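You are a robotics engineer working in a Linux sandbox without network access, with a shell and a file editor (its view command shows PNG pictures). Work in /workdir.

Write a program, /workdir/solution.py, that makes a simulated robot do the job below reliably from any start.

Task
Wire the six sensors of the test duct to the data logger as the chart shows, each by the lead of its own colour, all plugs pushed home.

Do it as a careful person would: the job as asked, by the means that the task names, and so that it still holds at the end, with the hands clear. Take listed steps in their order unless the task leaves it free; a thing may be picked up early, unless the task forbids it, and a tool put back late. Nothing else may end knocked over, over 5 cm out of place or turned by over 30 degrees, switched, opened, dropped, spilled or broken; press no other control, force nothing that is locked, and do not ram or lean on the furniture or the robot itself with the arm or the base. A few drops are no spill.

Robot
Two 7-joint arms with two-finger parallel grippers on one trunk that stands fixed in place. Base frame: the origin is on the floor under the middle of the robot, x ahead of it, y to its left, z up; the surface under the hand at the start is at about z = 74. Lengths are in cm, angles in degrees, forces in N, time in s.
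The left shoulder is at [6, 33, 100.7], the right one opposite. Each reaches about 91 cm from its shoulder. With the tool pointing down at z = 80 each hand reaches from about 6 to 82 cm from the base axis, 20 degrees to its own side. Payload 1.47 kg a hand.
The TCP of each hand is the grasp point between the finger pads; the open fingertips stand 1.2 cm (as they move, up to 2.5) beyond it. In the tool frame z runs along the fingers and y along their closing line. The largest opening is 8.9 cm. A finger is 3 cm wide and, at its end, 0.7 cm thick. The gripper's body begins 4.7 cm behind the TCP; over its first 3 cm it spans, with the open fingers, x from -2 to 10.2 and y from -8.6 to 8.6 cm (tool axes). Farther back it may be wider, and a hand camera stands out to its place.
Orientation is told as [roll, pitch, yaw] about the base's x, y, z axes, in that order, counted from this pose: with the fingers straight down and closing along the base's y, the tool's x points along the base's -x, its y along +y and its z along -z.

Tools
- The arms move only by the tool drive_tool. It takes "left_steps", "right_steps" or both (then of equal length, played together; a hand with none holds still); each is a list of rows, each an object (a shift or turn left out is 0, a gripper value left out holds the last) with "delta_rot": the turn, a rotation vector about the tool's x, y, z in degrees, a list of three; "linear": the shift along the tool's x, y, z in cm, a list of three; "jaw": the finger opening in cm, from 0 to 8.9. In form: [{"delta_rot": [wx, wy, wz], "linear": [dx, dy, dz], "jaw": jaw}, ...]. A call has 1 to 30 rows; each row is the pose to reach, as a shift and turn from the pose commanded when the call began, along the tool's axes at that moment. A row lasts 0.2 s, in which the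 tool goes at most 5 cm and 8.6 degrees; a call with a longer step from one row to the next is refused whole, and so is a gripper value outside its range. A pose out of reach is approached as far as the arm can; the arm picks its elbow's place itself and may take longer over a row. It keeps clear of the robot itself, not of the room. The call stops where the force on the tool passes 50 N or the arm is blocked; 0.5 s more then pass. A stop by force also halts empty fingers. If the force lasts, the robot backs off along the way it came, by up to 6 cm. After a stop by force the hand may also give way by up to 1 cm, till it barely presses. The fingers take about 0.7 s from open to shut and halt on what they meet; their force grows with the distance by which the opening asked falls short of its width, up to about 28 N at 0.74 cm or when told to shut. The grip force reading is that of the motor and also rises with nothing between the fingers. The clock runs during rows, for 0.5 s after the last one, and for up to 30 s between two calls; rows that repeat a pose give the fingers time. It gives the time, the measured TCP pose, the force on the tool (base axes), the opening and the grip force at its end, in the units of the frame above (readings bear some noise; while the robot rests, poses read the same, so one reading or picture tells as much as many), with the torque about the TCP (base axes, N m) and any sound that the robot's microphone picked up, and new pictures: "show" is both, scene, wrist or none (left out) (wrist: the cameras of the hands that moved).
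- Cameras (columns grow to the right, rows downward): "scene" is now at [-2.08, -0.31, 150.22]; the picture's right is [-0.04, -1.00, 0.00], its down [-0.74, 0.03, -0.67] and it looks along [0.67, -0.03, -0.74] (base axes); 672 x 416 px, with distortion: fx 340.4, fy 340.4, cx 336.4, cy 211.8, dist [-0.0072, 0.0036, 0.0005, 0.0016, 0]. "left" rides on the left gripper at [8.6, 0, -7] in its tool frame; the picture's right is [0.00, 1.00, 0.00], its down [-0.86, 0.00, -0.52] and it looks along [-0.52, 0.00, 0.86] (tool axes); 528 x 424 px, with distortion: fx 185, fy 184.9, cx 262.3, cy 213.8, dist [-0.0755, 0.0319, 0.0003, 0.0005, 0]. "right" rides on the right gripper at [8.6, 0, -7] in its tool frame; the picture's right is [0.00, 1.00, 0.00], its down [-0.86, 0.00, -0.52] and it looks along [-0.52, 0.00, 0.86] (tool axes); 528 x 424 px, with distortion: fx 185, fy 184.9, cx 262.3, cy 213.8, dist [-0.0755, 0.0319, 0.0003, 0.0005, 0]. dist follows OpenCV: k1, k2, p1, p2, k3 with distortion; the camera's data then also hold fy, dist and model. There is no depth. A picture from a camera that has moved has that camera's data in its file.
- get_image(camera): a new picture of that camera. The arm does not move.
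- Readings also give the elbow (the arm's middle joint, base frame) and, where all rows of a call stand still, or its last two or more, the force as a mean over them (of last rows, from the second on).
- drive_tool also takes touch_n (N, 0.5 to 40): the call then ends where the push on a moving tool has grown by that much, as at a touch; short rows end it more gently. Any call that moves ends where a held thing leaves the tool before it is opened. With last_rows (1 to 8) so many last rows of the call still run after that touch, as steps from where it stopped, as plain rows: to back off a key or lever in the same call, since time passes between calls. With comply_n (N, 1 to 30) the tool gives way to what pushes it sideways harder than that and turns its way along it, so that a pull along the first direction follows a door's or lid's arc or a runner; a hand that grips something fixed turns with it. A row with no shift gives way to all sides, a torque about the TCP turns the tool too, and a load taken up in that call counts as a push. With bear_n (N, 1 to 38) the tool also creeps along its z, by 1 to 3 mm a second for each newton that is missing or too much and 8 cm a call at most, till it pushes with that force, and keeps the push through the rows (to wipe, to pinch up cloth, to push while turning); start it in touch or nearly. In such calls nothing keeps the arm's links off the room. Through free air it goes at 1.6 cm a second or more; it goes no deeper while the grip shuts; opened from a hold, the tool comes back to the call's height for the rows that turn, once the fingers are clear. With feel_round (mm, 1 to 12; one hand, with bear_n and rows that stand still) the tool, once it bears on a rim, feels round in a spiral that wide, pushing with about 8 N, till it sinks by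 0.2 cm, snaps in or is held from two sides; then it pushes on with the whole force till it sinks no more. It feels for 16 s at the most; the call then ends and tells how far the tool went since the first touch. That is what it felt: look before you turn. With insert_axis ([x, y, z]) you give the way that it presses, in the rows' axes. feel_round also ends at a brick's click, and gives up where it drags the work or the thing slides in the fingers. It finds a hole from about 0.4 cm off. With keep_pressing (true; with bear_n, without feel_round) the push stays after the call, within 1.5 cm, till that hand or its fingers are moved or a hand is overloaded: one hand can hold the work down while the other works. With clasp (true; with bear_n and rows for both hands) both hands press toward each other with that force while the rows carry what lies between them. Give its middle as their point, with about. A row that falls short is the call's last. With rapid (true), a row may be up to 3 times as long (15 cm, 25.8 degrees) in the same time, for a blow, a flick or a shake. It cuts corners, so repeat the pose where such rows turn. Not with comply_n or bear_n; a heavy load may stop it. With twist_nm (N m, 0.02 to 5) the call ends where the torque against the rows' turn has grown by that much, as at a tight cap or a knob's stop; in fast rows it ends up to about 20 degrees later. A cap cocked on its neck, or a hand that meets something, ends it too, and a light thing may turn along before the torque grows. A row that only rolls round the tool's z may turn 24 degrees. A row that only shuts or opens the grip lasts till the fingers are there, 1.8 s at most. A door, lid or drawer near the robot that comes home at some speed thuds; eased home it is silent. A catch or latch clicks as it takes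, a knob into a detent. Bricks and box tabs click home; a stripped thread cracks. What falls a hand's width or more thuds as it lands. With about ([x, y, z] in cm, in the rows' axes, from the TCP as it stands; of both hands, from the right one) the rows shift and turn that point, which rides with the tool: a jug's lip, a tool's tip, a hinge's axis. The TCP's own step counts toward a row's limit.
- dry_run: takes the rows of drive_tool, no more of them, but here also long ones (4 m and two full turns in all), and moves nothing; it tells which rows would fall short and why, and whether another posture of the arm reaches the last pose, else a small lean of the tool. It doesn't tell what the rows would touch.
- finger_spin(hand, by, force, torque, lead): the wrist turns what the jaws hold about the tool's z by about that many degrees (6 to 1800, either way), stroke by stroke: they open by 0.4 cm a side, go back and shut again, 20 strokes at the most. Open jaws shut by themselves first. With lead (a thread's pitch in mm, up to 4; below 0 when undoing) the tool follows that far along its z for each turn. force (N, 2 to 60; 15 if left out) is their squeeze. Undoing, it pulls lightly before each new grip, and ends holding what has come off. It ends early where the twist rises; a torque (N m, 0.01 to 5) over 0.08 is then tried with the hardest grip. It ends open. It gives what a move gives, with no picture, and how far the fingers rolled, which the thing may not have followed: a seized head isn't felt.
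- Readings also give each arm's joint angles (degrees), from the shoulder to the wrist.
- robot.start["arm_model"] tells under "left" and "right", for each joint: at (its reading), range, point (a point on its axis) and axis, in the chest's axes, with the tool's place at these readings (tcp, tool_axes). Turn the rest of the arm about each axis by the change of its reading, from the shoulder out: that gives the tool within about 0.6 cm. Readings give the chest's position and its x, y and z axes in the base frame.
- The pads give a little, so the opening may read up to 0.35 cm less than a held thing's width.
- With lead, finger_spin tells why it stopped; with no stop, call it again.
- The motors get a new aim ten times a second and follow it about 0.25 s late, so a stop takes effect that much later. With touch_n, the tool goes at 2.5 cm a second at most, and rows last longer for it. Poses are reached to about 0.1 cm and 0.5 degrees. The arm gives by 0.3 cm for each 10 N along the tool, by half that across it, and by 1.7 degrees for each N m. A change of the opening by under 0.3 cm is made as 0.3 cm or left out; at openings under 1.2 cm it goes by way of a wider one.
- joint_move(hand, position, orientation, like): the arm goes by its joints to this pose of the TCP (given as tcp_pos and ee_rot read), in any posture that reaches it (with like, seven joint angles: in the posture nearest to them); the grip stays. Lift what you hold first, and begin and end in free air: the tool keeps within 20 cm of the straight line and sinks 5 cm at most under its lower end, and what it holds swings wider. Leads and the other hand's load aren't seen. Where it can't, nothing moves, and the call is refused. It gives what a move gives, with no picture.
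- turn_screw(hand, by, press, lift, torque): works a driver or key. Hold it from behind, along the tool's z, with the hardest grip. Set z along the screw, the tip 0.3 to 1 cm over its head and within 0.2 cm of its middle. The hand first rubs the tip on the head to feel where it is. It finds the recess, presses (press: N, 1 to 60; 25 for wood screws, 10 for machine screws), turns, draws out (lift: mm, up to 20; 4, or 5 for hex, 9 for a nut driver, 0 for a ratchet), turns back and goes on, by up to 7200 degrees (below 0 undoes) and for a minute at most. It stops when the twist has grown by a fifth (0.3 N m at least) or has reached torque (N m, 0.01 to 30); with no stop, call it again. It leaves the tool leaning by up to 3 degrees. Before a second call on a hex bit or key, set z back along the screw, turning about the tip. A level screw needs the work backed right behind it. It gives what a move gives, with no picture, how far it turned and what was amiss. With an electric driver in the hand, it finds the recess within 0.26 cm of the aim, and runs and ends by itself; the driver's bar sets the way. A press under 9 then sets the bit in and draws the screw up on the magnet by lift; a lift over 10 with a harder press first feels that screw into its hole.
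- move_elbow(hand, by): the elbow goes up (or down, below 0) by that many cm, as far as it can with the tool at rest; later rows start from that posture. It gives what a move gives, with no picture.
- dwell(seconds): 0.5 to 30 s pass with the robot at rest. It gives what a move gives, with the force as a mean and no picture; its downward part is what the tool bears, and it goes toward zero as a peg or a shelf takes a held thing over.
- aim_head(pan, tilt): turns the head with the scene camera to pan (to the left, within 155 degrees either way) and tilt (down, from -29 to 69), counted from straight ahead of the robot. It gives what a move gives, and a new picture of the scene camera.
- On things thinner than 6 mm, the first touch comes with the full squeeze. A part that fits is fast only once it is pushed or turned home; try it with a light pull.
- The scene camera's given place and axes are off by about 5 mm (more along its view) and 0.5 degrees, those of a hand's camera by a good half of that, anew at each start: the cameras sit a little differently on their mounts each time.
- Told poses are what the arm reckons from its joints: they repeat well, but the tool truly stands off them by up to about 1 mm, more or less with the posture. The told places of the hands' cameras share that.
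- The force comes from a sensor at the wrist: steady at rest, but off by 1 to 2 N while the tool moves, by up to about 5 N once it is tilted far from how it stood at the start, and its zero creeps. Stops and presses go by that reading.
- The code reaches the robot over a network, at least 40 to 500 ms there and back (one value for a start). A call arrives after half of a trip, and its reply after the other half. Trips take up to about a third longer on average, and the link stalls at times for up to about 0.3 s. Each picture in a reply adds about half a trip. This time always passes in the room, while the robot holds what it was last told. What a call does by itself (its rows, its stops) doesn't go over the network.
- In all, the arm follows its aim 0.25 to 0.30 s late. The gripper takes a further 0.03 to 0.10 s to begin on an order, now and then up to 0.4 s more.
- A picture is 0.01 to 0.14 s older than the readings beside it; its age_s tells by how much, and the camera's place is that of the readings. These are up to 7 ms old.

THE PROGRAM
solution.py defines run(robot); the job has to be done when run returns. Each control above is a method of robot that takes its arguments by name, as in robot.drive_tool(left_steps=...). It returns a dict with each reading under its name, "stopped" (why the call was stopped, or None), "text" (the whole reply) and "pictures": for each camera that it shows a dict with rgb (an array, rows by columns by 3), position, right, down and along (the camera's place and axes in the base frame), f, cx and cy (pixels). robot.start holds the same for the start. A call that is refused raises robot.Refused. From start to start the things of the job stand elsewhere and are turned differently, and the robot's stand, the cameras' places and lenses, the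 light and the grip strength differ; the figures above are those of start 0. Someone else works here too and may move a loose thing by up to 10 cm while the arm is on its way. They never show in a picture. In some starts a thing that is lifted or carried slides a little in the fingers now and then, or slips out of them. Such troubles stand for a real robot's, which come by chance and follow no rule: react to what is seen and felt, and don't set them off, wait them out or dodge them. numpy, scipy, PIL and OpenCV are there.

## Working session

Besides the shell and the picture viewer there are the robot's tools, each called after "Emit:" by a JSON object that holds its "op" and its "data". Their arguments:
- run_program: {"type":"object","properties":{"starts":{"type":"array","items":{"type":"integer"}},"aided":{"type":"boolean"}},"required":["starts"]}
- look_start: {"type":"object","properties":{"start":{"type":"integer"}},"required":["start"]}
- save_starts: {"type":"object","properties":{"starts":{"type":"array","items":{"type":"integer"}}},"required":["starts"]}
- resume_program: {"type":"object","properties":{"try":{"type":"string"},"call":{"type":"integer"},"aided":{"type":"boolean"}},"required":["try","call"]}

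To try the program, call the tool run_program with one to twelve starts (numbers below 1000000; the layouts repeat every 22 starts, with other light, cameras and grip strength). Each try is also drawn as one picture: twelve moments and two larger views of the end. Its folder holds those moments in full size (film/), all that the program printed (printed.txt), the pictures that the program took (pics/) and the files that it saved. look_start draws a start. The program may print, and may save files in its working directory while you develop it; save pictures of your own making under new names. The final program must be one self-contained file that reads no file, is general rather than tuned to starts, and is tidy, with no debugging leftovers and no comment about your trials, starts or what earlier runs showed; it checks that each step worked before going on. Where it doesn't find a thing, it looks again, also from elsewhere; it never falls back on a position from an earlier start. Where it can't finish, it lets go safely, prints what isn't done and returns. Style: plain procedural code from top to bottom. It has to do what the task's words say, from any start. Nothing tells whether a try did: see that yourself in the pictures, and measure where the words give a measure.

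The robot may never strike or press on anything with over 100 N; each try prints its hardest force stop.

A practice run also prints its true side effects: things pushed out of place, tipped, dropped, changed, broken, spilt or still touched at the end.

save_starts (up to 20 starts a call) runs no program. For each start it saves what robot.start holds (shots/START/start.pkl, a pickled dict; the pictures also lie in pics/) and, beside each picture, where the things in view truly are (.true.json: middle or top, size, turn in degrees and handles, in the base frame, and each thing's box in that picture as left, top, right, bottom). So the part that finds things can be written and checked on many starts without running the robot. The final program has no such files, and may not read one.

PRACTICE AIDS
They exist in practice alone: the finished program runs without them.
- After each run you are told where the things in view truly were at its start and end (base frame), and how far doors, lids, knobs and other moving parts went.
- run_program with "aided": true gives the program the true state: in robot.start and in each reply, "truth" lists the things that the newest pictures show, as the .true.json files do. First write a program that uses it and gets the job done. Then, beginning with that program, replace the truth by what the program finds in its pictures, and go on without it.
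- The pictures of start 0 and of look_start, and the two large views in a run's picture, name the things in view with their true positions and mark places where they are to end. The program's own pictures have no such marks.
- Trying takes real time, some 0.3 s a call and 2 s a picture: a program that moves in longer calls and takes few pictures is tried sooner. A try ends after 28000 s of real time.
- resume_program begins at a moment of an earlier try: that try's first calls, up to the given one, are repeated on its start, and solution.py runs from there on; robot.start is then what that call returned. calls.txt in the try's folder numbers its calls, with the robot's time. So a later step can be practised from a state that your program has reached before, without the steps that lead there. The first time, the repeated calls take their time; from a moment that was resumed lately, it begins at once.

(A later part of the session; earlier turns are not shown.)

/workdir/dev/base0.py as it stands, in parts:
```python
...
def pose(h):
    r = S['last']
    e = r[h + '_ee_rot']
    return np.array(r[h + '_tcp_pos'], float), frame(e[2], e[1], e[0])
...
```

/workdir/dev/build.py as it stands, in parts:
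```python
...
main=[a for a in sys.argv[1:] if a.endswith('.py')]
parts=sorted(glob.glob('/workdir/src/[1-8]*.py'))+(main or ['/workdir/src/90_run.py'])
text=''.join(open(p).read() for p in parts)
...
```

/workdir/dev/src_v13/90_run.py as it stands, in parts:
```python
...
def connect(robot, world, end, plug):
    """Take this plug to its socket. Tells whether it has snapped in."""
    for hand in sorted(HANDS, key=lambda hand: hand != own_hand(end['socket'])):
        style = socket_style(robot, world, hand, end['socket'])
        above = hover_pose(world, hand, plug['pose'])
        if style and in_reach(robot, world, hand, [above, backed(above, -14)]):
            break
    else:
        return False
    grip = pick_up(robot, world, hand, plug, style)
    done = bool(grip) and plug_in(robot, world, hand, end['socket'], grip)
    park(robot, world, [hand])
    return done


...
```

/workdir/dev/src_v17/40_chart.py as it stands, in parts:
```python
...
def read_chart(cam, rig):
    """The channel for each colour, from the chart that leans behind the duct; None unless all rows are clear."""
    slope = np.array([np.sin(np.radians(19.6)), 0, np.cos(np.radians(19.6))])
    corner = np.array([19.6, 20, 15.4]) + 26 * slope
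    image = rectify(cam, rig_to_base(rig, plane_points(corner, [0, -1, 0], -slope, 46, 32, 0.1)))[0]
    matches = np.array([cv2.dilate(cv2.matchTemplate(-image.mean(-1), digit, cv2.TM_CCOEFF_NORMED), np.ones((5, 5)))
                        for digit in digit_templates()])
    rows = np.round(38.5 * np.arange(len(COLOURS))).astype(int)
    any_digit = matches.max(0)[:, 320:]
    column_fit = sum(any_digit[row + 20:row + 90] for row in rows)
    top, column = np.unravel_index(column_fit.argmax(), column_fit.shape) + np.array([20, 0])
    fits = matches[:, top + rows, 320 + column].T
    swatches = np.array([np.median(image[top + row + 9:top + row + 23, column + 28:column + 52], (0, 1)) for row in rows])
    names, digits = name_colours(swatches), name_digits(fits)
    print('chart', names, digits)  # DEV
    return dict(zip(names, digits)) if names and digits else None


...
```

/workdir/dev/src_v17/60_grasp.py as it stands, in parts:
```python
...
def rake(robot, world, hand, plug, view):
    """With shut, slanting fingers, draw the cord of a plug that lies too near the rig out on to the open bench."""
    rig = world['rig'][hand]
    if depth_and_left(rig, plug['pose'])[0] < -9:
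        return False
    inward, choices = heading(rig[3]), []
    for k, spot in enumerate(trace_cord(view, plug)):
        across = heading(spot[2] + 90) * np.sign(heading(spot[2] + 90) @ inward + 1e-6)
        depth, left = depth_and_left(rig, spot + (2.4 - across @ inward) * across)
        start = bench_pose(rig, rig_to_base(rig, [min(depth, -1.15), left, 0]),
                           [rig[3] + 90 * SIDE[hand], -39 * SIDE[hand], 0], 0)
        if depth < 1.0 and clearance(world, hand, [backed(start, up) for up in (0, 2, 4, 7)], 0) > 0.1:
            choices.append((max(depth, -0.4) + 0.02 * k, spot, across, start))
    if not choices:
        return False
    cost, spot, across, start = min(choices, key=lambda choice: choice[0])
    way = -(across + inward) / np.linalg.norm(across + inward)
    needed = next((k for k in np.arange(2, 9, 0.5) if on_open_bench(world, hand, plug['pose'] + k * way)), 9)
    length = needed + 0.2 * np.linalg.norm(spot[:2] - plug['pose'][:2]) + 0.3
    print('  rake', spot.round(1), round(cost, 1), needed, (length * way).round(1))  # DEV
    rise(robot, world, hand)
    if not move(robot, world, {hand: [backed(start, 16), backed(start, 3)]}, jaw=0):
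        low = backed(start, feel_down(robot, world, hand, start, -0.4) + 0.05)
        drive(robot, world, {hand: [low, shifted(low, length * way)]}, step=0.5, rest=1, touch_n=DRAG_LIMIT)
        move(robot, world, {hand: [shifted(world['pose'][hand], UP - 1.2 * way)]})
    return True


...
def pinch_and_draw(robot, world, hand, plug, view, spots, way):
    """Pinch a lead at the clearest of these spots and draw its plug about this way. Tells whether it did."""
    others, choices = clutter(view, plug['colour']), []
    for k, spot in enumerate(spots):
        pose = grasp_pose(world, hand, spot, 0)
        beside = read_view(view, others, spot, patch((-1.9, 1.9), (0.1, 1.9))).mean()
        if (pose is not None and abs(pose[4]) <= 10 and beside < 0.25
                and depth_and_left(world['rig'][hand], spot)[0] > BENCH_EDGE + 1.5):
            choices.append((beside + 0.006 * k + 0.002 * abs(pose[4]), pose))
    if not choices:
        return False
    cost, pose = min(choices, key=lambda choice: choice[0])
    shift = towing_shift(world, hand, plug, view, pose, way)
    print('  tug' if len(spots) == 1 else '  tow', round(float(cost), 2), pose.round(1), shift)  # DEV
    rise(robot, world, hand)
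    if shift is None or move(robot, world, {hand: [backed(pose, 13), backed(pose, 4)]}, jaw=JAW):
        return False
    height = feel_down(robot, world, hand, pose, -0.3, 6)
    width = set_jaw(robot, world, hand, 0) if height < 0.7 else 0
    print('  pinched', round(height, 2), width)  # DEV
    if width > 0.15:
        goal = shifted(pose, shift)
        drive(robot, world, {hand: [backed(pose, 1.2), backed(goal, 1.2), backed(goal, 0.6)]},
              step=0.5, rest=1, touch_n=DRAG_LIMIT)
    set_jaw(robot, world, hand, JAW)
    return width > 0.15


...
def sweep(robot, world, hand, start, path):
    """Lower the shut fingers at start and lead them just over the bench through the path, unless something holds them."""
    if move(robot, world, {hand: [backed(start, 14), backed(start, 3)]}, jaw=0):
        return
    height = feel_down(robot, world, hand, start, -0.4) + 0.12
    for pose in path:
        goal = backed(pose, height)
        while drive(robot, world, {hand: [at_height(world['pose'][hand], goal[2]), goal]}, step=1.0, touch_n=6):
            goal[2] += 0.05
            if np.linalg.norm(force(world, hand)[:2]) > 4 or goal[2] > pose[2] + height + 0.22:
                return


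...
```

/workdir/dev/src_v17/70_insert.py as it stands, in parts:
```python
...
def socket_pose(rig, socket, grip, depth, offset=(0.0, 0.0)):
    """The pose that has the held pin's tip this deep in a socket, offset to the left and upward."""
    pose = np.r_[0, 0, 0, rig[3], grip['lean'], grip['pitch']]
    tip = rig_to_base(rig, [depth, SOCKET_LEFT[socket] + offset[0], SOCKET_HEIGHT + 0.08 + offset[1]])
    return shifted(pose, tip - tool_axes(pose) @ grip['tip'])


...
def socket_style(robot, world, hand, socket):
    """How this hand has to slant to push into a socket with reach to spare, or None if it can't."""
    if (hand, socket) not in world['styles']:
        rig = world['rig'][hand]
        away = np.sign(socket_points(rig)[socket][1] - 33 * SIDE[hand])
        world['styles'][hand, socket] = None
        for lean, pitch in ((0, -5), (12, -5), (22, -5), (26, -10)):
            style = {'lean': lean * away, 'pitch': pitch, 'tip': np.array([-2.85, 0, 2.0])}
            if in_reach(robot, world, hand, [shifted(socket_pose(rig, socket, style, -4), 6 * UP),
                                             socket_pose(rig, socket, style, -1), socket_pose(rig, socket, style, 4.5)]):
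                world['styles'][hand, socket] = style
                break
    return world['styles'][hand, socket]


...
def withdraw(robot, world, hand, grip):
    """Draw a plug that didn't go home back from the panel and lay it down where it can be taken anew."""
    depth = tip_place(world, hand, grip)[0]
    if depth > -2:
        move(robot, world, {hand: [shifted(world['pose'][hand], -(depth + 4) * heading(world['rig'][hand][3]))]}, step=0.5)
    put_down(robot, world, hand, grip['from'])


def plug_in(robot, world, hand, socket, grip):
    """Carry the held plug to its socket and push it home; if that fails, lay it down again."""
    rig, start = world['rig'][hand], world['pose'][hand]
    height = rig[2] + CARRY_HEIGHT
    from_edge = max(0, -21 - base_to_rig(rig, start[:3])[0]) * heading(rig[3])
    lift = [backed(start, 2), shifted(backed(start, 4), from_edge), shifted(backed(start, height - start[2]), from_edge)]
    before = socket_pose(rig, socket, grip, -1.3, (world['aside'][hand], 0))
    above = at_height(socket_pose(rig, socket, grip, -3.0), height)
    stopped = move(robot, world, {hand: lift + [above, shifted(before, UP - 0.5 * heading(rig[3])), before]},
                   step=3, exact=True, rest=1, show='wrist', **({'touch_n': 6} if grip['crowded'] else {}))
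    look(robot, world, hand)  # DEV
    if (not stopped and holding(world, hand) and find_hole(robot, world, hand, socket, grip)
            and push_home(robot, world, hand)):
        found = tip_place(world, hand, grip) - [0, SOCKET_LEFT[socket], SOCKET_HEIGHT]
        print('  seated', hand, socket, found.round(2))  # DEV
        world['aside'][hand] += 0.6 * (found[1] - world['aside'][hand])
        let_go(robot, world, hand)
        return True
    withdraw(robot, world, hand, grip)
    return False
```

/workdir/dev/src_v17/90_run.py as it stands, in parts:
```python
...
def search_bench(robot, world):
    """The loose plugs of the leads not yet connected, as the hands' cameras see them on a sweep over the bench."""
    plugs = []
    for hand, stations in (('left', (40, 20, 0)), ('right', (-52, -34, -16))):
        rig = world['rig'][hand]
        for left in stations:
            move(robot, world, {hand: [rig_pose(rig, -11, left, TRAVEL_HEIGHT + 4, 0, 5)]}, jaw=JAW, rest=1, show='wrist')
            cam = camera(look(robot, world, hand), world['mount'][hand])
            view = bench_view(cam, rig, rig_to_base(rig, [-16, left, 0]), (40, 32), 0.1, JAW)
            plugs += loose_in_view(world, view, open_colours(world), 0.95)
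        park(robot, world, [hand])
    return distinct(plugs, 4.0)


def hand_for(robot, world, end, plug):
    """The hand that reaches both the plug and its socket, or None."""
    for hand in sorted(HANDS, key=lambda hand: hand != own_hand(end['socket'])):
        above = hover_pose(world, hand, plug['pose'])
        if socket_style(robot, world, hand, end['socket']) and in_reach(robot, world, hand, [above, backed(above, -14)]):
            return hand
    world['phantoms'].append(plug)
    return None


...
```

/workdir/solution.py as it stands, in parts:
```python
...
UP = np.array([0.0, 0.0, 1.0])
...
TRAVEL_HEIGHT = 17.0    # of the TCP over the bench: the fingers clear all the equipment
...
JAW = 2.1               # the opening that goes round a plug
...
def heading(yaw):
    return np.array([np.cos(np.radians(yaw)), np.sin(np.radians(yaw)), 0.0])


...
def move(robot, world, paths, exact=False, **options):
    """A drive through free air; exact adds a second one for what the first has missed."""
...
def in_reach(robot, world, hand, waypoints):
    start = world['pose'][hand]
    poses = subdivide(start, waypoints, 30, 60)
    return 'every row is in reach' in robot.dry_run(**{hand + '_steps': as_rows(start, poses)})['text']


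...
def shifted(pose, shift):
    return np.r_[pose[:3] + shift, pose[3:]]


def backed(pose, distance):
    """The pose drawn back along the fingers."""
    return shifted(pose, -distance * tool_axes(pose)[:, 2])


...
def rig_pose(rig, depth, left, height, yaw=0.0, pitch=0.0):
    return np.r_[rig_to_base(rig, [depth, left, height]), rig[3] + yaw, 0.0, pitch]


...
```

```bash
cd /workdir && cp solution.py dev/solution_before_tidy.py && python3 - <<'EOF'
import re
def sub(path, old, new):
    s = open(path).read()
    assert s.count(old) == 1, (path, old, s.count(old))
    open(path, 'w').write(s.replace(old, new))

sub('src/40_chart.py',
"""    swatches = np.array([np.median(image[top + row + 9:top + row + 23, column + 28:column + 52], (0, 1)) for row in rows])
""",
"""    swatches = np.array([np.median(image[row + 9:row + 23, column + 28:column + 52], (0, 1)) for row in top + rows])
""")
sub('src/60_grasp.py',
'''    """Lower the shut fingers at start and lead them just over the bench through the path, unless something holds them."""''',
'''    """Lower the shut fingers at start and lead them along the path just over the bench, unless they are held."""''')
sub('src/70_insert.py',
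"""            if in_reach(robot, world, hand, [shifted(socket_pose(rig, socket, style, -4), 6 * UP),
                                             socket_pose(rig, socket, style, -1), socket_pose(rig, socket, style, 4.5)]):
""",
"""            far, near, beyond = (socket_pose(rig, socket, style, depth) for depth in (-4, -1, 4.5))
            if in_reach(robot, world, hand, [shifted(far, 6 * UP), near, beyond]):
""")
sub('src/70_insert.py',
"""        move(robot, world, {hand: [shifted(world['pose'][hand], -(depth + 4) * heading(world['rig'][hand][3]))]}, step=0.5)
""",
"""        back = -(depth + 4) * heading(world['rig'][hand][3])
        move(robot, world, {hand: [shifted(world['pose'][hand], back)]}, step=0.5)
""")
sub('src/70_insert.py',
"""    lift = [backed(start, 2), shifted(backed(start, 4), from_edge), shifted(backed(start, height - start[2]), from_edge)]
""",
"""    lift = [backed(start, 2)] + [shifted(backed(start, up), from_edge) for up in (4, height - start[2])]
""")
sub('src/90_run.py',
"""            move(robot, world, {hand: [rig_pose(rig, -11, left, TRAVEL_HEIGHT + 4, 0, 5)]}, jaw=JAW, rest=1, show='wrist')
""",
"""            pose = rig_pose(rig, -11, left, TRAVEL_HEIGHT + 4, 0, 5)
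            move(robot, world, {hand: [pose]}, jaw=JAW, rest=1, show='wrist')
""")
sub('src/90_run.py',
"""        if socket_style(robot, world, hand, end['socket']) and in_reach(robot, world, hand, [above, backed(above, -14)]):
""",
"""        style = socket_style(robot, world, hand, end['socket'])
        if style and in_reach(robot, world, hand, [above, backed(above, -14)]):
""")
sub('src/60_grasp.py', "    cost, spot, across, start = min(choices", "    _, spot, across, start = min(choices")
sub('src/60_grasp.py', "spot.round(1), round(cost, 1), needed", "spot.round(1), needed")
sub('src/60_grasp.py', "    cost, pose = min(choices", "    _, pose = min(choices")
sub('src/60_grasp.py', "round(float(cost), 2), pose.round(1), shift", "pose.round(1), shift")
EOF
python3 dev/build.py final && awk 'length>120 {print FILENAME": "FNR": "length}' solution.py; diff dev/solution_before_tidy.py solution.py; python3 -m pyflakes solution.py 2>&1 | head; python3 -c "import solution"; rm -rf dev/src_v18; cp -r src dev/src_v18; cp solution.py dev/solution_v18.py; ls runs | head -50
```

```text
535c535
<     swatches = np.array([np.median(image[top + row + 9:top + row + 23, column + 28:column + 52], (0, 1)) for row in rows])
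---
>     swatches = np.array([np.median(image[row + 9:row + 23, column + 28:column + 52], (0, 1)) for row in top + rows])
816c816
<     cost, spot, across, start = min(choices, key=lambda choice: choice[0])
---
>     _, spot, across, start = min(choices, key=lambda choice: choice[0])
855c855
<     cost, pose = min(choices, key=lambda choice: choice[0])
---
>     _, pose = min(choices, key=lambda choice: choice[0])
978c978
<     """Lower the shut fingers at start and lead them just over the bench through the path, unless something holds them."""
---
>     """Lower the shut fingers at start and lead them along the path just over the bench, unless they are held."""
1030,1031c1030,1031
<             if in_reach(robot, world, hand, [shifted(socket_pose(rig, socket, style, -4), 6 * UP),
<                                              socket_pose(rig, socket, style, -1), socket_pose(rig, socket, style, 4.5)]):
---
>             far, near, beyond = (socket_pose(rig, socket, style, depth) for depth in (-4, -1, 4.5))
>             if in_reach(robot, world, hand, [shifted(far, 6 * UP), near, beyond]):
1091c1091,1092
<         move(robot, world, {hand: [shifted(world['pose'][hand], -(depth + 4) * heading(world['rig'][hand][3]))]}, step=0.5)
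---
>         back = -(depth + 4) * heading(world['rig'][hand][3])
>         move(robot, world, {hand: [shifted(world['pose'][hand], back)]}, step=0.5)
1100c1101
<     lift = [backed(start, 2), shifted(backed(start, 4), from_edge), shifted(backed(start, height - start[2]), from_edge)]
---
>     lift = [backed(start, 2)] + [shifted(backed(start, up), from_edge) for up in (4, height - start[2])]
1234c1235,1236
<             move(robot, world, {hand: [rig_pose(rig, -11, left, TRAVEL_HEIGHT + 4, 0, 5)]}, jaw=JAW, rest=1, show='wrist')
---
>             pose = rig_pose(rig, -11, left, TRAVEL_HEIGHT + 4, 0, 5)
>             move(robot, world, {hand: [pose]}, jaw=JAW, rest=1, show='wrist')
1246c1248,1249
<         if socket_style(robot, world, hand, end['socket']) and in_reach(robot, world, hand, [above, backed(above, -14)]):
---
>         style = socket_style(robot, world, hand, end['socket'])
>         if style and in_reach(robot, world, hand, [above, backed(above, -14)]):
python3.13: No module named pyflakes
003_start0
004_start0
005_start0
006_start11
006_start14
006_start17
006_start4
007_start0
008_start0
008_start4
009_start0
009_start14
010_start14
011_start10
011_start14
011_start2
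011_start20
011_start21
011_start5
012_start14
012_start2
012_start20
012_start3
013_start1
013_start11
013_start12
013_start13
013_start15
013_start16
013_start17
013_start4
013_start6
013_start7
013_start8
013_start9
014_start18
014_start19
015_start22
015_start23
015_start27
015_start28
015_start30
015_start32
015_start33
015_start34
015_start38
015_start40
015_start41
015_start43
016_start41
```

Emit:
{"op": "run_program", "data": {"starts": [110,111,112,113,114,115,116,117,118,119,120]}}

```text
start 110: the program ran to its end; ended at 574 s after 303 calls; force stops 0; side effects: none; picture: runs/021_start110/film.png
truly, at the start (base frame, cm): red lead middle [46.0, 1.2, 74.4]; red plug middle [49.2, 36.8, 74.7], turned -4.0 degrees; red plug middle [43.5, -34.4, 74.7], turned 180.0 degrees; yellow lead middle [64.9, -3.9, 74.3]; yellow plug middle [66.5, 32.6, 74.7], turned 178.0 degrees; yellow plug middle [63.3, -40.5, 74.7], turned -3.0 degrees; green lead middle [44.6, -13.7, 74.3]; green plug middle [41.7, 22.9, 74.7], turned 0.0 degrees; green plug middle [47.7, -50.5, 74.7], turned -178.0 degrees; blue lead middle [47.9, -0.8, 74.4]; blue plug middle [41.9, 34.1, 74.7], turned -174.0 degrees; blue plug middle [54.9, -35.4, 74.7], turned 18.0 degrees; white lead middle [50.2, -9.2, 74.3]; white plug middle [51.4, 27.2, 74.7], turned -3.0 degrees; white plug middle [49.0, -45.5, 74.7], turned -4.0 degrees; orange lead middle [57.2, -5.2, 74.3]
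truly, at the end (base frame, cm): red lead middle [52.3, 3.2, 76.0]; red plug middle [69.4, 20.9, 79.0], turned -87.0 degrees; red plug middle [69.5, -9.0, 79.0], turned -91.0 degrees; yellow lead middle [54.9, 4.8, 75.8]; yellow plug middle [69.4, 29.2, 79.0], turned -87.0 degrees; yellow plug middle [69.5, -15.0, 79.0], turned -90.0 degrees; green lead middle [51.1, -7.2, 76.1]; green plug middle [69.4, 8.3, 79.0], turned 88.0 degrees; green plug middle [69.4, -21.0, 79.0], turned 89.0 degrees; blue lead middle [54.4, -4.3, 75.9]; blue plug middle [69.5, 16.7, 79.0], turned 90.0 degrees; blue plug middle [69.5, -27.0, 79.0], turned 91.0 degrees; white lead middle [53.0, -13.9, 75.8]; white plug middle [69.4, -0.1, 79.0], turned -90.0 degrees; white plug middle [69.5, -33.0, 79.0], turned -91.0 degrees; orange lead middle [55.6, -12.4, 75.7]
All six leads are plugged home at both ends.

start 111: the program ran to its end; ended at 588 s after 328 calls; force stops 0; side effects: none; picture: runs/021_start111/film.png
truly, at the start (base frame, cm): red lead middle [52.6, 4.0, 74.3]; red plug middle [54.8, 39.7, 74.7], turned 177.0 degrees; red plug middle [50.5, -31.7, 74.7], turned -4.0 degrees; yellow lead middle [59.9, -4.9, 74.4]; yellow plug middle [60.8, 31.6, 74.7], turned -2.0 degrees; yellow plug middle [54.0, -40.3, 74.7], turned 154.0 degrees; green lead middle [35.8, -9.8, 74.3]; green plug middle [35.1, 27.6, 74.7], turned -179.0 degrees; green plug middle [36.5, -47.1, 74.7], turned 1.0 degrees; blue lead middle [49.4, -9.9, 74.3]; blue plug middle [49.1, 25.9, 74.7], turned 0.0 degrees; blue plug middle [49.7, -45.7, 74.7], turned -120.0 degrees; white lead middle [40.1, 6.1, 74.3]; white plug middle [41.9, 42.6, 74.7], turned -3.0 degrees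; white plug middle [38.3, -30.5, 74.7], turned 177.0 degrees; orange lead middle [58.9, -13.9, 74.3]
truly, at the end (base frame, cm): red lead middle [48.5, 0.9, 75.9]; red plug middle [64.4, 20.9, 79.0], turned -85.0 degrees; red plug middle [64.4, -9.0, 78.9], turned -94.0 degrees; yellow lead middle [49.9, 6.0, 75.6]; yellow plug middle [64.4, 29.3, 78.9], turned -85.0 degrees; yellow plug middle [64.4, -15.0, 79.0], turned -94.0 degrees; green lead middle [46.0, -6.6, 75.8]; green plug middle [64.4, 8.3, 79.0], turned -84.0 degrees; green plug middle [64.4, -21.0, 79.0], turned -90.0 degrees; blue lead middle [49.5, -5.6, 75.9]; blue plug middle [64.4, 16.7, 79.0], turned -87.0 degrees; blue plug middle [64.5, -27.0, 79.0], turned -92.0 degrees; white lead middle [48.4, -12.7, 75.9]; white plug middle [64.5, -0.1, 79.0], turned -90.0 degrees; white plug middle [64.5, -33.0, 79.0], turned -91.0 degrees; orange lead middle [49.6, -14.3, 75.9]
All six leads are plugged home at both ends.

start 112: the program ran to its end; ended at 584 s after 331 calls; force stops 0; side effects: none; picture: runs/021_start112/film.png
truly, at the start (base frame, cm): red lead middle [48.3, 2.9, 74.3]; red plug middle [46.5, 38.7, 74.7], turned -177.0 degrees; red plug middle [50.2, -32.8, 74.7], turned 3.0 degrees; yellow lead middle [61.0, 3.6, 74.4]; yellow plug middle [54.3, 38.9, 74.7], turned 10.0 degrees; yellow plug middle [68.2, -31.7, 74.7], turned -178.0 degrees; green lead middle [41.0, -7.1, 74.3]; green plug middle [42.1, 30.3, 74.7], turned 178.0 degrees; green plug middle [39.9, -44.5, 74.7], turned -2.0 degrees; blue lead middle [67.4, -6.6, 74.4]; blue plug middle [68.5, 28.8, 74.7], turned -2.0 degrees; blue plug middle [64.6, -41.7, 74.7], turned -175.0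 degrees; white lead middle [50.4, -7.2, 74.3]; white plug middle [54.8, 28.4, 74.7], turned 157.0 degrees; white plug middle [52.2, -43.7, 74.7], turned 4.0 degrees; orange lead middle [60.9, -7.8, 74.3]
truly, at the end (base frame, cm): red lead middle [52.0, 5.9, 75.9]; red plug middle [69.5, 20.9, 79.0], turned -89.0 degrees; red plug middle [69.4, -9.0, 79.0], turned -92.0 degrees; yellow lead middle [60.1, 4.7, 75.8]; yellow plug middle [69.5, 29.3, 79.0], turned -89.0 degrees; yellow plug middle [69.4, -15.0, 79.0], turned 95.0 degrees; green lead middle [51.0, -5.8, 76.2]; green plug middle [69.4, 8.3, 79.0], turned 93.0 degrees; green plug middle [69.3, -21.0, 79.0], turned -88.0 degrees; blue lead middle [58.8, -8.7, 75.9]; blue plug middle [69.4, 16.7, 79.0], turned -89.0 degrees; blue plug middle [69.4, -27.0, 79.0], turned -93.0 degrees; white lead middle [52.3, -14.9, 75.7]; white plug middle [69.4, -0.1, 79.0], turned -54.0 degrees; white plug middle [69.4, -33.0, 79.0], turned 94.0 degrees; orange lead middle [60.4, -11.7, 75.9]
All six leads are plugged home at both ends.

start 113: the program ran to its end; ended at 499 s after 313 calls; force stops 0; side effects: none; picture: runs/021_start113/film.png
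truly, at the start (base frame, cm): red lead middle [54.5, 6.1, 74.5]; red plug middle [48.7, 41.2, 74.7], turned 6.0 degrees; red plug middle [55.6, -29.0, 74.7], turned 172.0 degrees; yellow lead middle [65.1, 4.8, 74.3]; yellow plug middle [62.5, 41.3, 74.7], turned -176.0 degrees; yellow plug middle [67.8, -31.7, 74.7], turned 4.0 degrees; green lead middle [46.9, -7.9, 74.4]; green plug middle [48.1, 28.8, 74.7], turned -11.0 degrees; green plug middle [45.8, -44.8, 74.7], turned 178.0 degrees; blue lead middle [52.5, -4.4, 74.3]; blue plug middle [51.2, 30.9, 74.7], turned 17.0 degrees; blue plug middle [50.0, -40.1, 74.7], turned 174.0 degrees; white lead middle [47.8, 11.5, 74.6]; white plug middle [54.0, 46.9, 74.7], turned 161.0 degrees; white plug middle [44.4, -24.4, 74.7], turned 2.0 degrees; orange lead middle [58.2, -0.7, 74.3]
truly, at the end (base frame, cm): red lead middle [54.4, 6.6, 76.0]; red plug middle [69.4, 25.9, 79.0], turned -88.0 degrees; red plug middle [69.4, -4.0, 79.0], turned -90.0 degrees; yellow lead middle [54.8, 9.6, 75.9]; yellow plug middle [69.5, 34.3, 79.0], turned -89.0 degrees; yellow plug middle [69.3, -10.0, 78.9], turned -94.0 degrees; green lead middle [51.9, -5.5, 76.0]; green plug middle [69.4, 13.3, 79.0], turned -87.0 degrees; green plug middle [69.5, -16.0, 79.0], turned -91.0 degrees; blue lead middle [54.3, 0.2, 75.7]; blue plug middle [69.4, 21.7, 79.0], turned 67.0 degrees; blue plug middle [69.5, -22.0, 79.0], turned -91.0 degrees; white lead middle [54.8, -5.7, 76.8]; white plug middle [69.5, 4.9, 79.0], turned 90.0 degrees; white plug middle [69.4, -28.0, 79.0], turned 90.0 degrees; orange lead middle [53.9, -9.9, 75.6]
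All six leads are plugged home at both ends.

start 114: the program ran to its end; ended at 542 s after 313 calls; force stops 0; side effects: none; picture: runs/021_start114/film.png
truly, at the start (base frame, cm): red lead middle [50.4, 0.1, 74.3]; red plug middle [50.0, 35.9, 74.7], turned -175.0 degrees; red plug middle [50.4, -35.7, 74.7], turned 0.0 degrees; yellow lead middle [57.1, 9.0, 74.4]; yellow plug middle [52.8, 45.3, 74.7], turned -173.0 degrees; yellow plug middle [67.6, -25.0, 74.7], turned 38.0 degrees; green lead middle [47.1, -8.7, 74.5]; green plug middle [41.1, 27.6, 74.7], turned 7.0 degrees; green plug middle [50.5, -45.3, 74.7], turned -173.0 degrees; blue lead middle [53.5, -4.9, 74.3]; blue plug middle [48.9, 30.4, 74.7], turned 14.0 degrees; blue plug middle [54.2, -40.6, 74.7], turned -179.0 degrees; white lead middle [46.4, 5.0, 74.3]; white plug middle [46.2, 41.1, 74.7], turned 0.0 degrees; white plug middle [45.4, -30.9, 74.7], turned -174.0 degrees; orange lead middle [62.0, -0.4, 74.3]
truly, at the end (base frame, cm): red lead middle [52.4, 8.7, 75.8]; red plug middle [69.5, 25.9, 79.0], turned -64.0 degrees; red plug middle [69.5, -4.0, 79.0], turned -91.0 degrees; yellow lead middle [53.9, 11.1, 75.7]; yellow plug middle [69.5, 34.3, 79.0], turned -86.0 degrees; yellow plug middle [69.5, -10.0, 79.0], turned 94.0 degrees; green lead middle [51.6, -2.6, 76.0]; green plug middle [69.5, 13.3, 79.0], turned -89.0 degrees; green plug middle [69.5, -16.0, 79.0], turned -90.0 degrees; blue lead middle [54.5, -0.8, 75.8]; blue plug middle [69.4, 21.7, 79.0], turned -88.0 degrees; blue plug middle [69.5, -22.0, 79.0], turned -91.0 degrees; white lead middle [52.2, -9.9, 75.9]; white plug middle [69.3, 4.9, 79.0], turned 89.0 degrees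; white plug middle [69.5, -28.0, 79.0], turned 91.0 degrees; orange lead middle [55.1, -9.6, 75.9]
All six leads are plugged home at both ends.

start 115: the program ran to its end; ended at 517 s after 319 calls; force stops 0; side effects: none; picture: runs/021_start115/film.png
truly, at the start (base frame, cm): red lead middle [60.8, -14.9, 74.3]; red plug middle [67.3, 20.2, 74.7], turned 173.0 degrees; red plug middle [54.3, -49.9, 74.7], turned 174.0 degrees; yellow lead middle [52.2, 4.4, 74.3]; yellow plug middle [52.5, 41.0, 74.7], turned 180.0 degrees; yellow plug middle [52.0, -32.1, 74.7], turned 0.0 degrees; green lead middle [43.3, -12.0, 74.3]; green plug middle [40.1, 25.2, 74.7], turned -175.0 degrees; green plug middle [46.5, -49.3, 74.7], turned 4.0 degrees; blue lead middle [64.2, -12.5, 74.4]; blue plug middle [64.8, 22.8, 74.7], turned 168.0 degrees; blue plug middle [64.2, -48.0, 74.7], turned -1.0 degrees; white lead middle [46.0, -6.3, 74.3]; white plug middle [47.2, 30.3, 74.7], turned -2.0 degrees; white plug middle [44.8, -42.8, 74.8], turned -133.0 degrees; orange lead middle [59.7, -2.6, 74.4]
truly, at the end (base frame, cm): red lead middle [55.1, 0.7, 75.9]; red plug middle [69.5, 20.9, 79.0], turned -89.0 degrees; red plug middle [69.5, -9.0, 79.0], turned -89.0 degrees; yellow lead middle [53.8, 6.8, 75.9]; yellow plug middle [69.5, 29.3, 79.0], turned -88.0 degrees; yellow plug middle [69.4, -15.0, 79.0], turned -92.0 degrees; green lead middle [51.0, -6.8, 76.2]; green plug middle [69.5, 8.3, 79.0], turned 90.0 degrees; green plug middle [69.5, -21.0, 79.0], turned 89.0 degrees; blue lead middle [54.9, -5.7, 76.0]; blue plug middle [69.5, 16.7, 79.0], turned -89.0 degrees; blue plug middle [69.3, -27.0, 79.0], turned 94.0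 degrees; white lead middle [52.3, -14.5, 75.8]; white plug middle [69.4, -0.1, 78.9], turned 84.0 degrees; white plug middle [69.4, -33.0, 79.0], turned 92.0 degrees; orange lead middle [55.0, -13.1, 76.0]
All six leads are plugged home at both ends.

start 116: the program ran to its end; ended at 646 s after 325 calls; force stops 0; side effects: none; picture: runs/021_start116/film.png
truly, at the start (base frame, cm): red lead middle [43.9, 8.8, 74.3]; red plug middle [49.6, 44.0, 74.7], turned 173.0 degrees; red plug middle [38.3, -26.4, 74.7], turned -9.0 degrees; yellow lead middle [58.7, 0.1, 74.3]; yellow plug middle [57.7, 36.6, 74.7], turned -178.0 degrees; yellow plug middle [59.7, -36.5, 74.7], turned 1.0 degrees; green lead middle [32.7, -9.6, 74.3]; green plug middle [31.8, 27.8, 74.7], turned -178.0 degrees; green plug middle [33.8, -46.9, 74.7], turned 1.0 degrees; blue lead middle [46.8, -9.1, 74.5]; blue plug middle [41.1, 25.7, 74.7], turned -172.0 degrees; blue plug middle [50.3, -44.3, 74.7], turned 6.0 degrees; white lead middle [46.2, 6.7, 74.4]; white plug middle [44.8, 42.9, 74.7], turned 172.0 degrees; white plug middle [45.5, -29.5, 74.7], turned -14.0 degrees; orange lead middle [46.7, -2.5, 74.4]
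truly, at the end (base frame, cm): red lead middle [42.4, 10.0, 75.6]; red plug middle [59.3, 25.9, 79.0], turned 88.0 degrees; red plug middle [59.5, -4.0, 79.0], turned 91.0 degrees; yellow lead middle [45.7, 9.4, 75.7]; yellow plug middle [59.3, 34.3, 79.0], turned -89.0 degrees; yellow plug middle [59.4, -10.1, 79.0], turned -90.0 degrees; green lead middle [42.1, -4.7, 76.0]; green plug middle [59.5, 13.3, 79.0], turned 68.0 degrees; green plug middle [59.4, -16.0, 79.0], turned -88.0 degrees; blue lead middle [46.6, -4.5, 76.3]; blue plug middle [59.5, 21.7, 79.0], turned -89.0 degrees; blue plug middle [59.5, -22.0, 79.0], turned 94.0 degrees; white lead middle [43.8, -6.3, 75.8]; white plug middle [59.4, 4.9, 79.0], turned -91.0 degrees; white plug middle [59.4, -28.0, 79.0], turned -95.0 degrees; orange lead middle [47.9, -5.7, 76.1]
All six leads are plugged home at both ends.

start 117: the program ran to its end; ended at 558 s after 318 calls; force stops 0; side effects: none; picture: runs/021_start117/film.png
truly, at the start (base frame, cm): red lead middle [57.7, -27.3, 74.4]; red plug middle [58.1, 8.3, 74.7], turned -3.0 degrees; red plug middle [58.5, -63.0, 74.7], turned -178.0 degrees; yellow lead middle [57.7, -2.1, 74.4]; yellow plug middle [50.6, 33.7, 74.7], turned 9.0 degrees; yellow plug middle [64.7, -37.9, 74.7], turned -169.0 degrees; green lead middle [49.7, -25.2, 74.3]; green plug middle [51.9, 12.1, 74.7], turned 177.0 degrees; green plug middle [47.6, -62.5, 74.7], turned -3.0 degrees; blue lead middle [64.3, -12.6, 74.3]; blue plug middle [61.8, 23.1, 74.7], turned 3.0 degrees; blue plug middle [66.8, -48.3, 74.7], turned 2.0 degrees; white lead middle [46.2, -8.5, 74.3]; white plug middle [48.2, 28.0, 74.7], turned -3.0 degrees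; white plug middle [44.1, -45.0, 74.7], turned 177.0 degrees; orange lead middle [55.4, -13.3, 74.4]
truly, at the end (base frame, cm): red lead middle [56.0, -11.7, 75.9]; red plug middle [69.5, 10.9, 79.0], turned 89.0 degrees; red plug middle [69.4, -19.0, 79.0], turned -87.0 degrees; yellow lead middle [58.5, -2.0, 75.5]; yellow plug middle [69.3, 19.3, 79.0], turned -92.0 degrees; yellow plug middle [69.5, -25.0, 79.0], turned -93.0 degrees; green lead middle [53.5, -19.5, 75.7]; green plug middle [69.5, -1.7, 79.0], turned 87.0 degrees; green plug middle [69.5, -31.0, 79.0], turned -90.0 degrees; blue lead middle [56.2, -17.5, 75.7]; blue plug middle [69.4, 6.7, 79.0], turned -87.0 degrees; blue plug middle [69.4, -37.0, 79.0], turned -93.0 degrees; white lead middle [53.7, -24.8, 76.1]; white plug middle [69.5, -10.1, 79.0], turned -90.0 degrees; white plug middle [69.5, -43.0, 79.0], turned -91.0 degrees; orange lead middle [54.4, -24.1, 75.6]
All six leads are plugged home at both ends.

start 118: the program ran to its end; ended at 467 s after 283 calls; force stops 0; side effects: none; picture: runs/021_start118/film.png
truly, at the start (base frame, cm): red lead middle [51.0, -18.7, 74.4]; red plug middle [50.7, 17.0, 74.7], turned -1.0 degrees; red plug middle [50.8, -54.3, 74.7], turned -177.0 degrees; yellow lead middle [56.3, 0.0, 74.5]; yellow plug middle [52.6, 35.1, 74.7], turned -3.0 degrees; yellow plug middle [56.3, -35.2, 74.7], turned 177.0 degrees; green lead middle [36.9, 2.5, 74.3]; green plug middle [38.1, 39.8, 74.7], turned 178.0 degrees; green plug middle [35.7, -34.9, 74.7], turned -2.0 degrees; blue lead middle [59.0, -0.6, 74.3]; blue plug middle [56.4, 35.1, 74.7], turned 4.0 degrees; blue plug middle [61.6, -36.2, 74.7], turned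 -174.0 degrees; white lead middle [40.8, -6.3, 74.3]; white plug middle [41.3, 30.2, 74.7], turned -1.0 degrees; white plug middle [40.3, -42.9, 74.7], turned 179.0 degrees; orange lead middle [53.6, -10.1, 74.4]
truly, at the end (base frame, cm): red lead middle [52.2, -7.6, 76.2]; red plug middle [64.4, 15.8, 79.0], turned -85.0 degrees; red plug middle [64.3, -14.0, 79.0], turned -89.0 degrees; yellow lead middle [48.8, 1.6, 75.7]; yellow plug middle [64.4, 24.3, 79.0], turned -86.0 degrees; yellow plug middle [64.4, -20.0, 78.9], turned -95.0 degrees; green lead middle [46.5, -8.7, 76.0]; green plug middle [64.4, 3.3, 79.0], turned -93.0 degrees; green plug middle [64.4, -26.0, 79.0], turned 146.0 degrees; blue lead middle [49.6, -10.9, 75.7]; blue plug middle [64.4, 11.7, 79.0], turned -86.0 degrees; blue plug middle [64.5, -32.0, 79.0], turned -95.0 degrees; white lead middle [48.8, -16.4, 76.1]; white plug middle [64.4, -5.1, 78.9], turned -84.0 degrees; white plug middle [64.5, -38.0, 79.0], turned -96.0 degrees; orange lead middle [52.2, -16.2, 75.8]
All six leads are plugged home at both ends.

start 119: the program ran to its end; ended at 612 s after 287 calls; force stops 0; side effects: none; picture: runs/021_start119/film.png
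truly, at the start (base frame, cm): red lead middle [57.3, -24.3, 74.3]; red plug middle [58.6, 11.4, 74.7], turned 178.0 degrees; red plug middle [56.0, -60.1, 74.7], turned -2.0 degrees; yellow lead middle [61.6, -20.9, 74.3]; yellow plug middle [62.7, 15.6, 74.7], turned 178.0 degrees; yellow plug middle [60.5, -57.5, 74.7], turned -2.0 degrees; green lead middle [36.2, -21.4, 74.3]; green plug middle [37.2, 15.9, 74.7], turned 179.0 degrees; green plug middle [35.3, -58.8, 74.7], turned -2.0 degrees; blue lead middle [54.5, -4.8, 74.5]; blue plug middle [49.9, 30.3, 74.7], turned 5.0 degrees; blue plug middle [58.3, -40.0, 74.7], turned -170.0 degrees; white lead middle [41.7, -10.4, 74.3]; white plug middle [41.8, 26.2, 74.7], turned 0.0 degrees; white plug middle [41.7, -47.0, 74.7], turned 180.0 degrees; orange lead middle [55.0, -2.0, 74.3]
truly, at the end (base frame, cm): red lead middle [49.6, -9.0, 75.9]; red plug middle [64.5, 10.9, 79.0], turned 89.0 degrees; red plug middle [64.5, -19.0, 79.0], turned -90.0 degrees; yellow lead middle [49.5, -5.4, 76.0]; yellow plug middle [64.5, 19.3, 79.0], turned -85.0 degrees; yellow plug middle [64.5, -25.0, 79.0], turned -97.0 degrees; green lead middle [46.0, -17.7, 76.0]; green plug middle [64.4, -1.7, 79.0], turned 76.0 degrees; green plug middle [64.5, -31.0, 79.0], turned -90.0 degrees; blue lead middle [49.4, -13.6, 76.1]; blue plug middle [64.5, 6.7, 79.0], turned -90.0 degrees; blue plug middle [64.5, -37.0, 79.0], turned -91.0 degrees; white lead middle [47.1, -26.0, 76.0]; white plug middle [64.4, -10.1, 79.0], turned -89.0 degrees; white plug middle [64.5, -43.0, 79.0], turned -94.0 degrees; orange lead middle [50.5, -22.5, 76.0]
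All six leads are plugged home at both ends.

start 120: the program ran to its end; ended at 601 s after 330 calls; force stops 0; side effects: none; picture: runs/021_start120/film.png
truly, at the start (base frame, cm): red lead middle [57.3, -4.1, 74.4]; red plug middle [50.4, 30.2, 74.7], turned 6.0 degrees; red plug middle [63.0, -38.1, 74.7], turned 171.0 degrees; yellow lead middle [66.9, -17.0, 74.3]; yellow plug middle [65.2, 19.6, 74.7], turned -177.0 degrees; yellow plug middle [68.5, -53.5, 74.7], turned 3.0 degrees; green lead middle [44.9, 2.3, 74.3]; green plug middle [46.9, 39.7, 74.7], turned -2.0 degrees; green plug middle [43.0, -35.0, 74.7], turned -3.0 degrees; blue lead middle [59.3, -7.4, 74.4]; blue plug middle [63.5, 27.8, 74.7], turned 172.0 degrees; blue plug middle [53.8, -42.3, 74.7], turned -4.0 degrees; white lead middle [48.9, -16.4, 74.4]; white plug middle [41.0, 19.0, 74.7], turned 24.0 degrees; white plug middle [52.7, -52.8, 74.7], turned -173.0 degrees; orange lead middle [57.2, -10.2, 74.3]
truly, at the end (base frame, cm): red lead middle [54.3, -5.0, 76.1]; red plug middle [69.5, 15.9, 79.0], turned 89.0 degrees; red plug middle [69.5, -14.0, 79.0], turned 91.0 degrees; yellow lead middle [54.5, 0.7, 75.5]; yellow plug middle [69.3, 24.3, 79.0], turned 87.0 degrees; yellow plug middle [69.5, -20.0, 79.0], turned 109.0 degrees; green lead middle [51.1, -10.8, 75.9]; green plug middle [69.3, 3.3, 79.0], turned -89.0 degrees; green plug middle [69.4, -26.0, 79.0], turned 99.0 degrees; blue lead middle [54.1, -11.0, 75.9]; blue plug middle [69.5, 11.7, 79.0], turned 89.0 degrees; blue plug middle [69.4, -32.0, 79.0], turned 92.0 degrees; white lead middle [51.8, -22.2, 76.0]; white plug middle [69.5, -5.1, 79.0], turned -90.0 degrees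; white plug middle [69.5, -38.0, 79.0], turned -90.0 degrees; orange lead middle [56.4, -17.3, 75.9]
All six leads are plugged home at both ends.
```

```bash
cd /workdir && cmp solution.py dev/solution_v18.py && ls runs/021_start110 runs/021_start110/film && head -c 1500 runs/021_start110/calls.txt && for d in runs/021_start*; do echo "$d: $(cat $d/printed.txt | tr '\n' ' ' | cut -c1-200)"; done
```

```text
runs/021_start110:
calls.txt
film
film.png
pics
printed.txt
solution.py

runs/021_start110/film:
00_0s.png
01_38s.png
02_66s.png
03_103s.png
04_139s.png
05_188s.png
06_222s.png
07_302s.png
08_388s.png
09_461s.png
10_511s.png
11_574s.png
1 3.8 s drive_tool
2 8.2 s joint_move
3 12.8 s joint_move
4 13.1 s get_image
5 18.1 s drive_tool
6 20.9 s drive_tool
7 23.8 s drive_tool
8 26.0 s drive_tool
9 28.7 s drive_tool
10 31.6 s drive_tool
11 34.3 s drive_tool
12 37.6 s drive_tool
13 38.0 s get_image
14 39.0 s dry_run
15 39.4 s dry_run
16 42.2 s drive_tool
17 44.4 s drive_tool
18 45.6 s drive_tool
19 46.6 s drive_tool
20 48.3 s drive_tool
21 49.6 s drive_tool
22 51.1 s drive_tool
23 53.8 s drive_tool
24 54.8 s drive_tool
25 55.9 s drive_tool
26 58.7 s drive_tool
27 61.4 s drive_tool
28 62.5 s drive_tool
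29 64.2 s drive_tool
30 66.5 s drive_tool
31 68.7 s drive_tool
32 70.2 s drive_tool
33 71.2 s drive_tool
34 74.0 s drive_tool
35 75.1 s drive_tool
36 76.5 s drive_tool
37 81.4 s drive_tool
38 82.7 s drive_tool
39 85.7 s drive_tool
40 87.6 s drive_tool
41 89.3 s drive_tool
42 90.6 s drive_tool
43 92.3 s drive_tool
44 93.8 s drive_tool
45 96.6 s drive_tool
46 97.0 s get_image
47 98.0 s dry_run
48 98.3 s dry_run
49 101.0 s drive_tool
50 102.9 s drive_tool
51 104.4 s drive_tool
52 105.5 s drive_tool
53 108.3 s drive_tool
54 109.4 s drive_tool
55 110.8 s drive_tool
56 115.8 s drive_tool
57 117.0 s drive_tool
58 119.7 s drive_tool
59 121.6 s drive_tool
60 123.3 s drive_tool
61 124.4 s drive_tool
62 125.9 s drive_tool
63 127.4 s drive_tool
64 130.8 s drive_tool
65 131.2 s get_image
66 132.1 s dry_run
67 132.5 s dry_run
68 135.2 s drive_tool
69 137.1 s drive_tool
70 138.8 s drive_tool
71 140.9 s drive_tool
72 142.2 s drive_toruns/021_start110: All six leads are plugged home at both ends. 
runs/021_start111: All six leads are plugged home at both ends. 
runs/021_start112: All six leads are plugged home at both ends. 
runs/021_start113: All six leads are plugged home at both ends. 
runs/021_start114: All six leads are plugged home at both ends. 
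runs/021_start115: All six leads are plugged home at both ends. 
runs/021_start116: All six leads are plugged home at both ends. 
runs/021_start117: All six leads are plugged home at both ends. 
runs/021_start118: All six leads are plugged home at both ends. 
runs/021_start119: All six leads are plugged home at both ends. 
runs/021_start120: All six leads are plugged home at both ends. 
```

View /workdir/runs/021_start110/film.png

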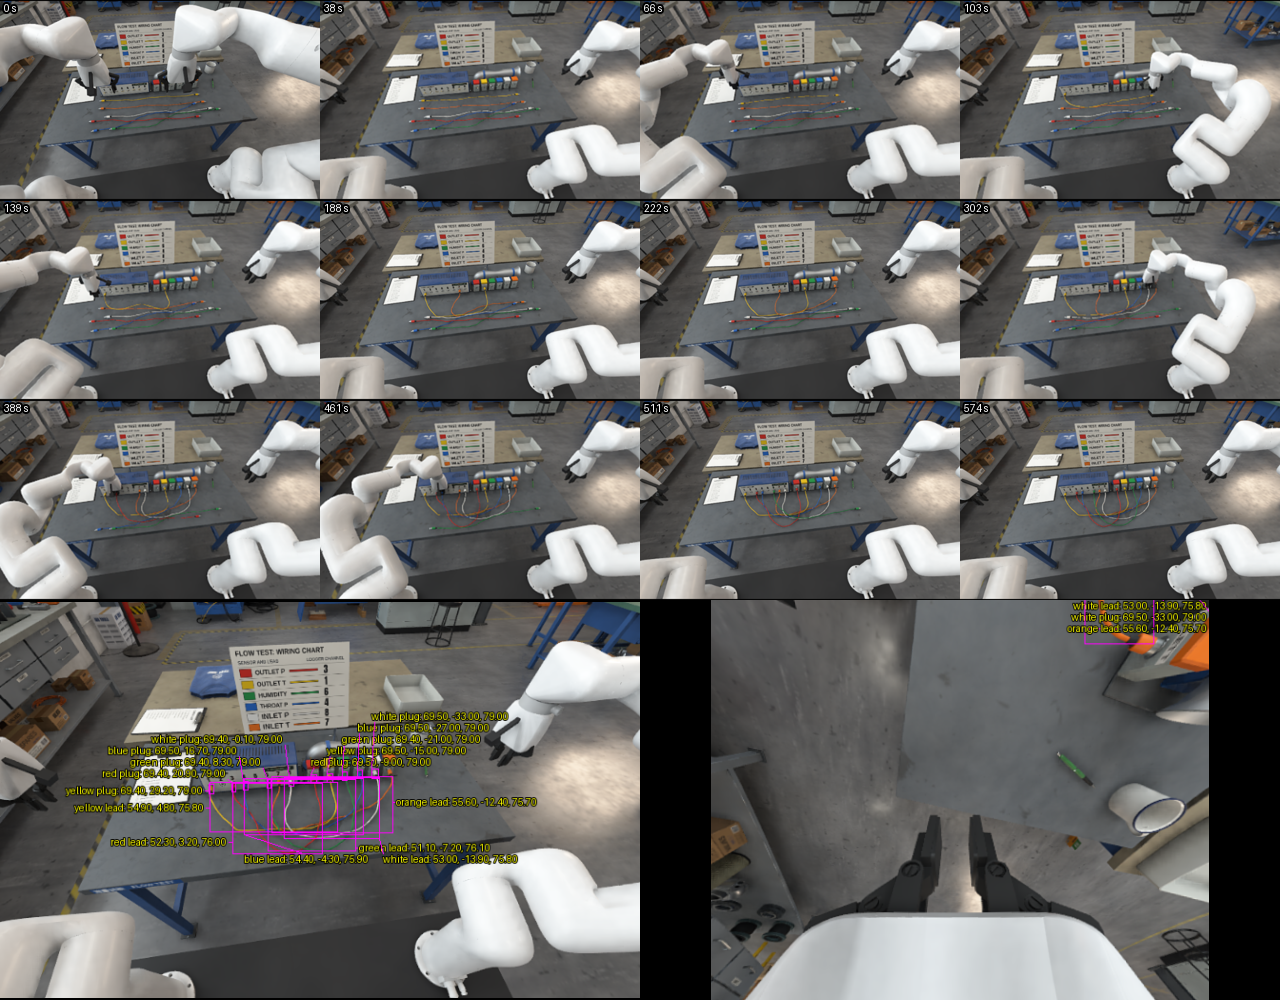

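```bash
cd /workdir && ls runs/021_start110/pics | head -30; ls runs/021_start110/pics | tail -30 | tr '\n' ' '; cat runs/021_start110/pics/$(ls runs/021_start110/pics | grep json | tail -1); echo; cat runs/021_start11*/calls.txt runs/021_start120/calls.txt | awk '{$1="";$2="";$3=""; print}' | sort | uniq -c | sort -rn | head
```

```text
000_left.json
000_left.png
000_right.json
000_right.png
000_scene.json
000_scene.png
005_scene.json
005_scene.png
006_left.json
006_left.png
006_right.json
006_right.png
007_left.json
007_left.png
007_right.json
007_right.png
009_left.json
009_left.png
009_right.json
009_right.png
010_left.json
010_left.png
010_right.json
010_right.png
015_right.json
015_right.png
018_scene.json
018_scene.png
021_left.json
021_left.png
315_right.json 315_right.png 316_right.json 316_right.png 321_right.json 321_right.png 331_left.json 331_left.png 332_left.json 332_left.png 333_left.json 333_left.png 334_left.json 334_left.png 335_left.json 335_left.png 336_left.json 336_left.png 338_right.json 338_right.png 339_right.json 339_right.png 340_right.json 340_right.png 341_right.json 341_right.png 343_right.json 343_right.png 344_right.json 344_right.png {"position": [56.55, -39.93, 96.13], "right": [0.004, 1.0, -0.0046], "down": [0.7305, 0.0003, 0.6829], "along": [0.6829, -0.0062, -0.7305], "f": 185.0, "cx": 262.3, "cy": 213.8, "fy": 184.9, "dist": [-0.0755, 0.0319, 0.0003, 0.0005, 0], "model": "radial", "age_s": 0.023}
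   2975    drive_tool
    272    dry_run
    145    get_image
     58    joint_move
```

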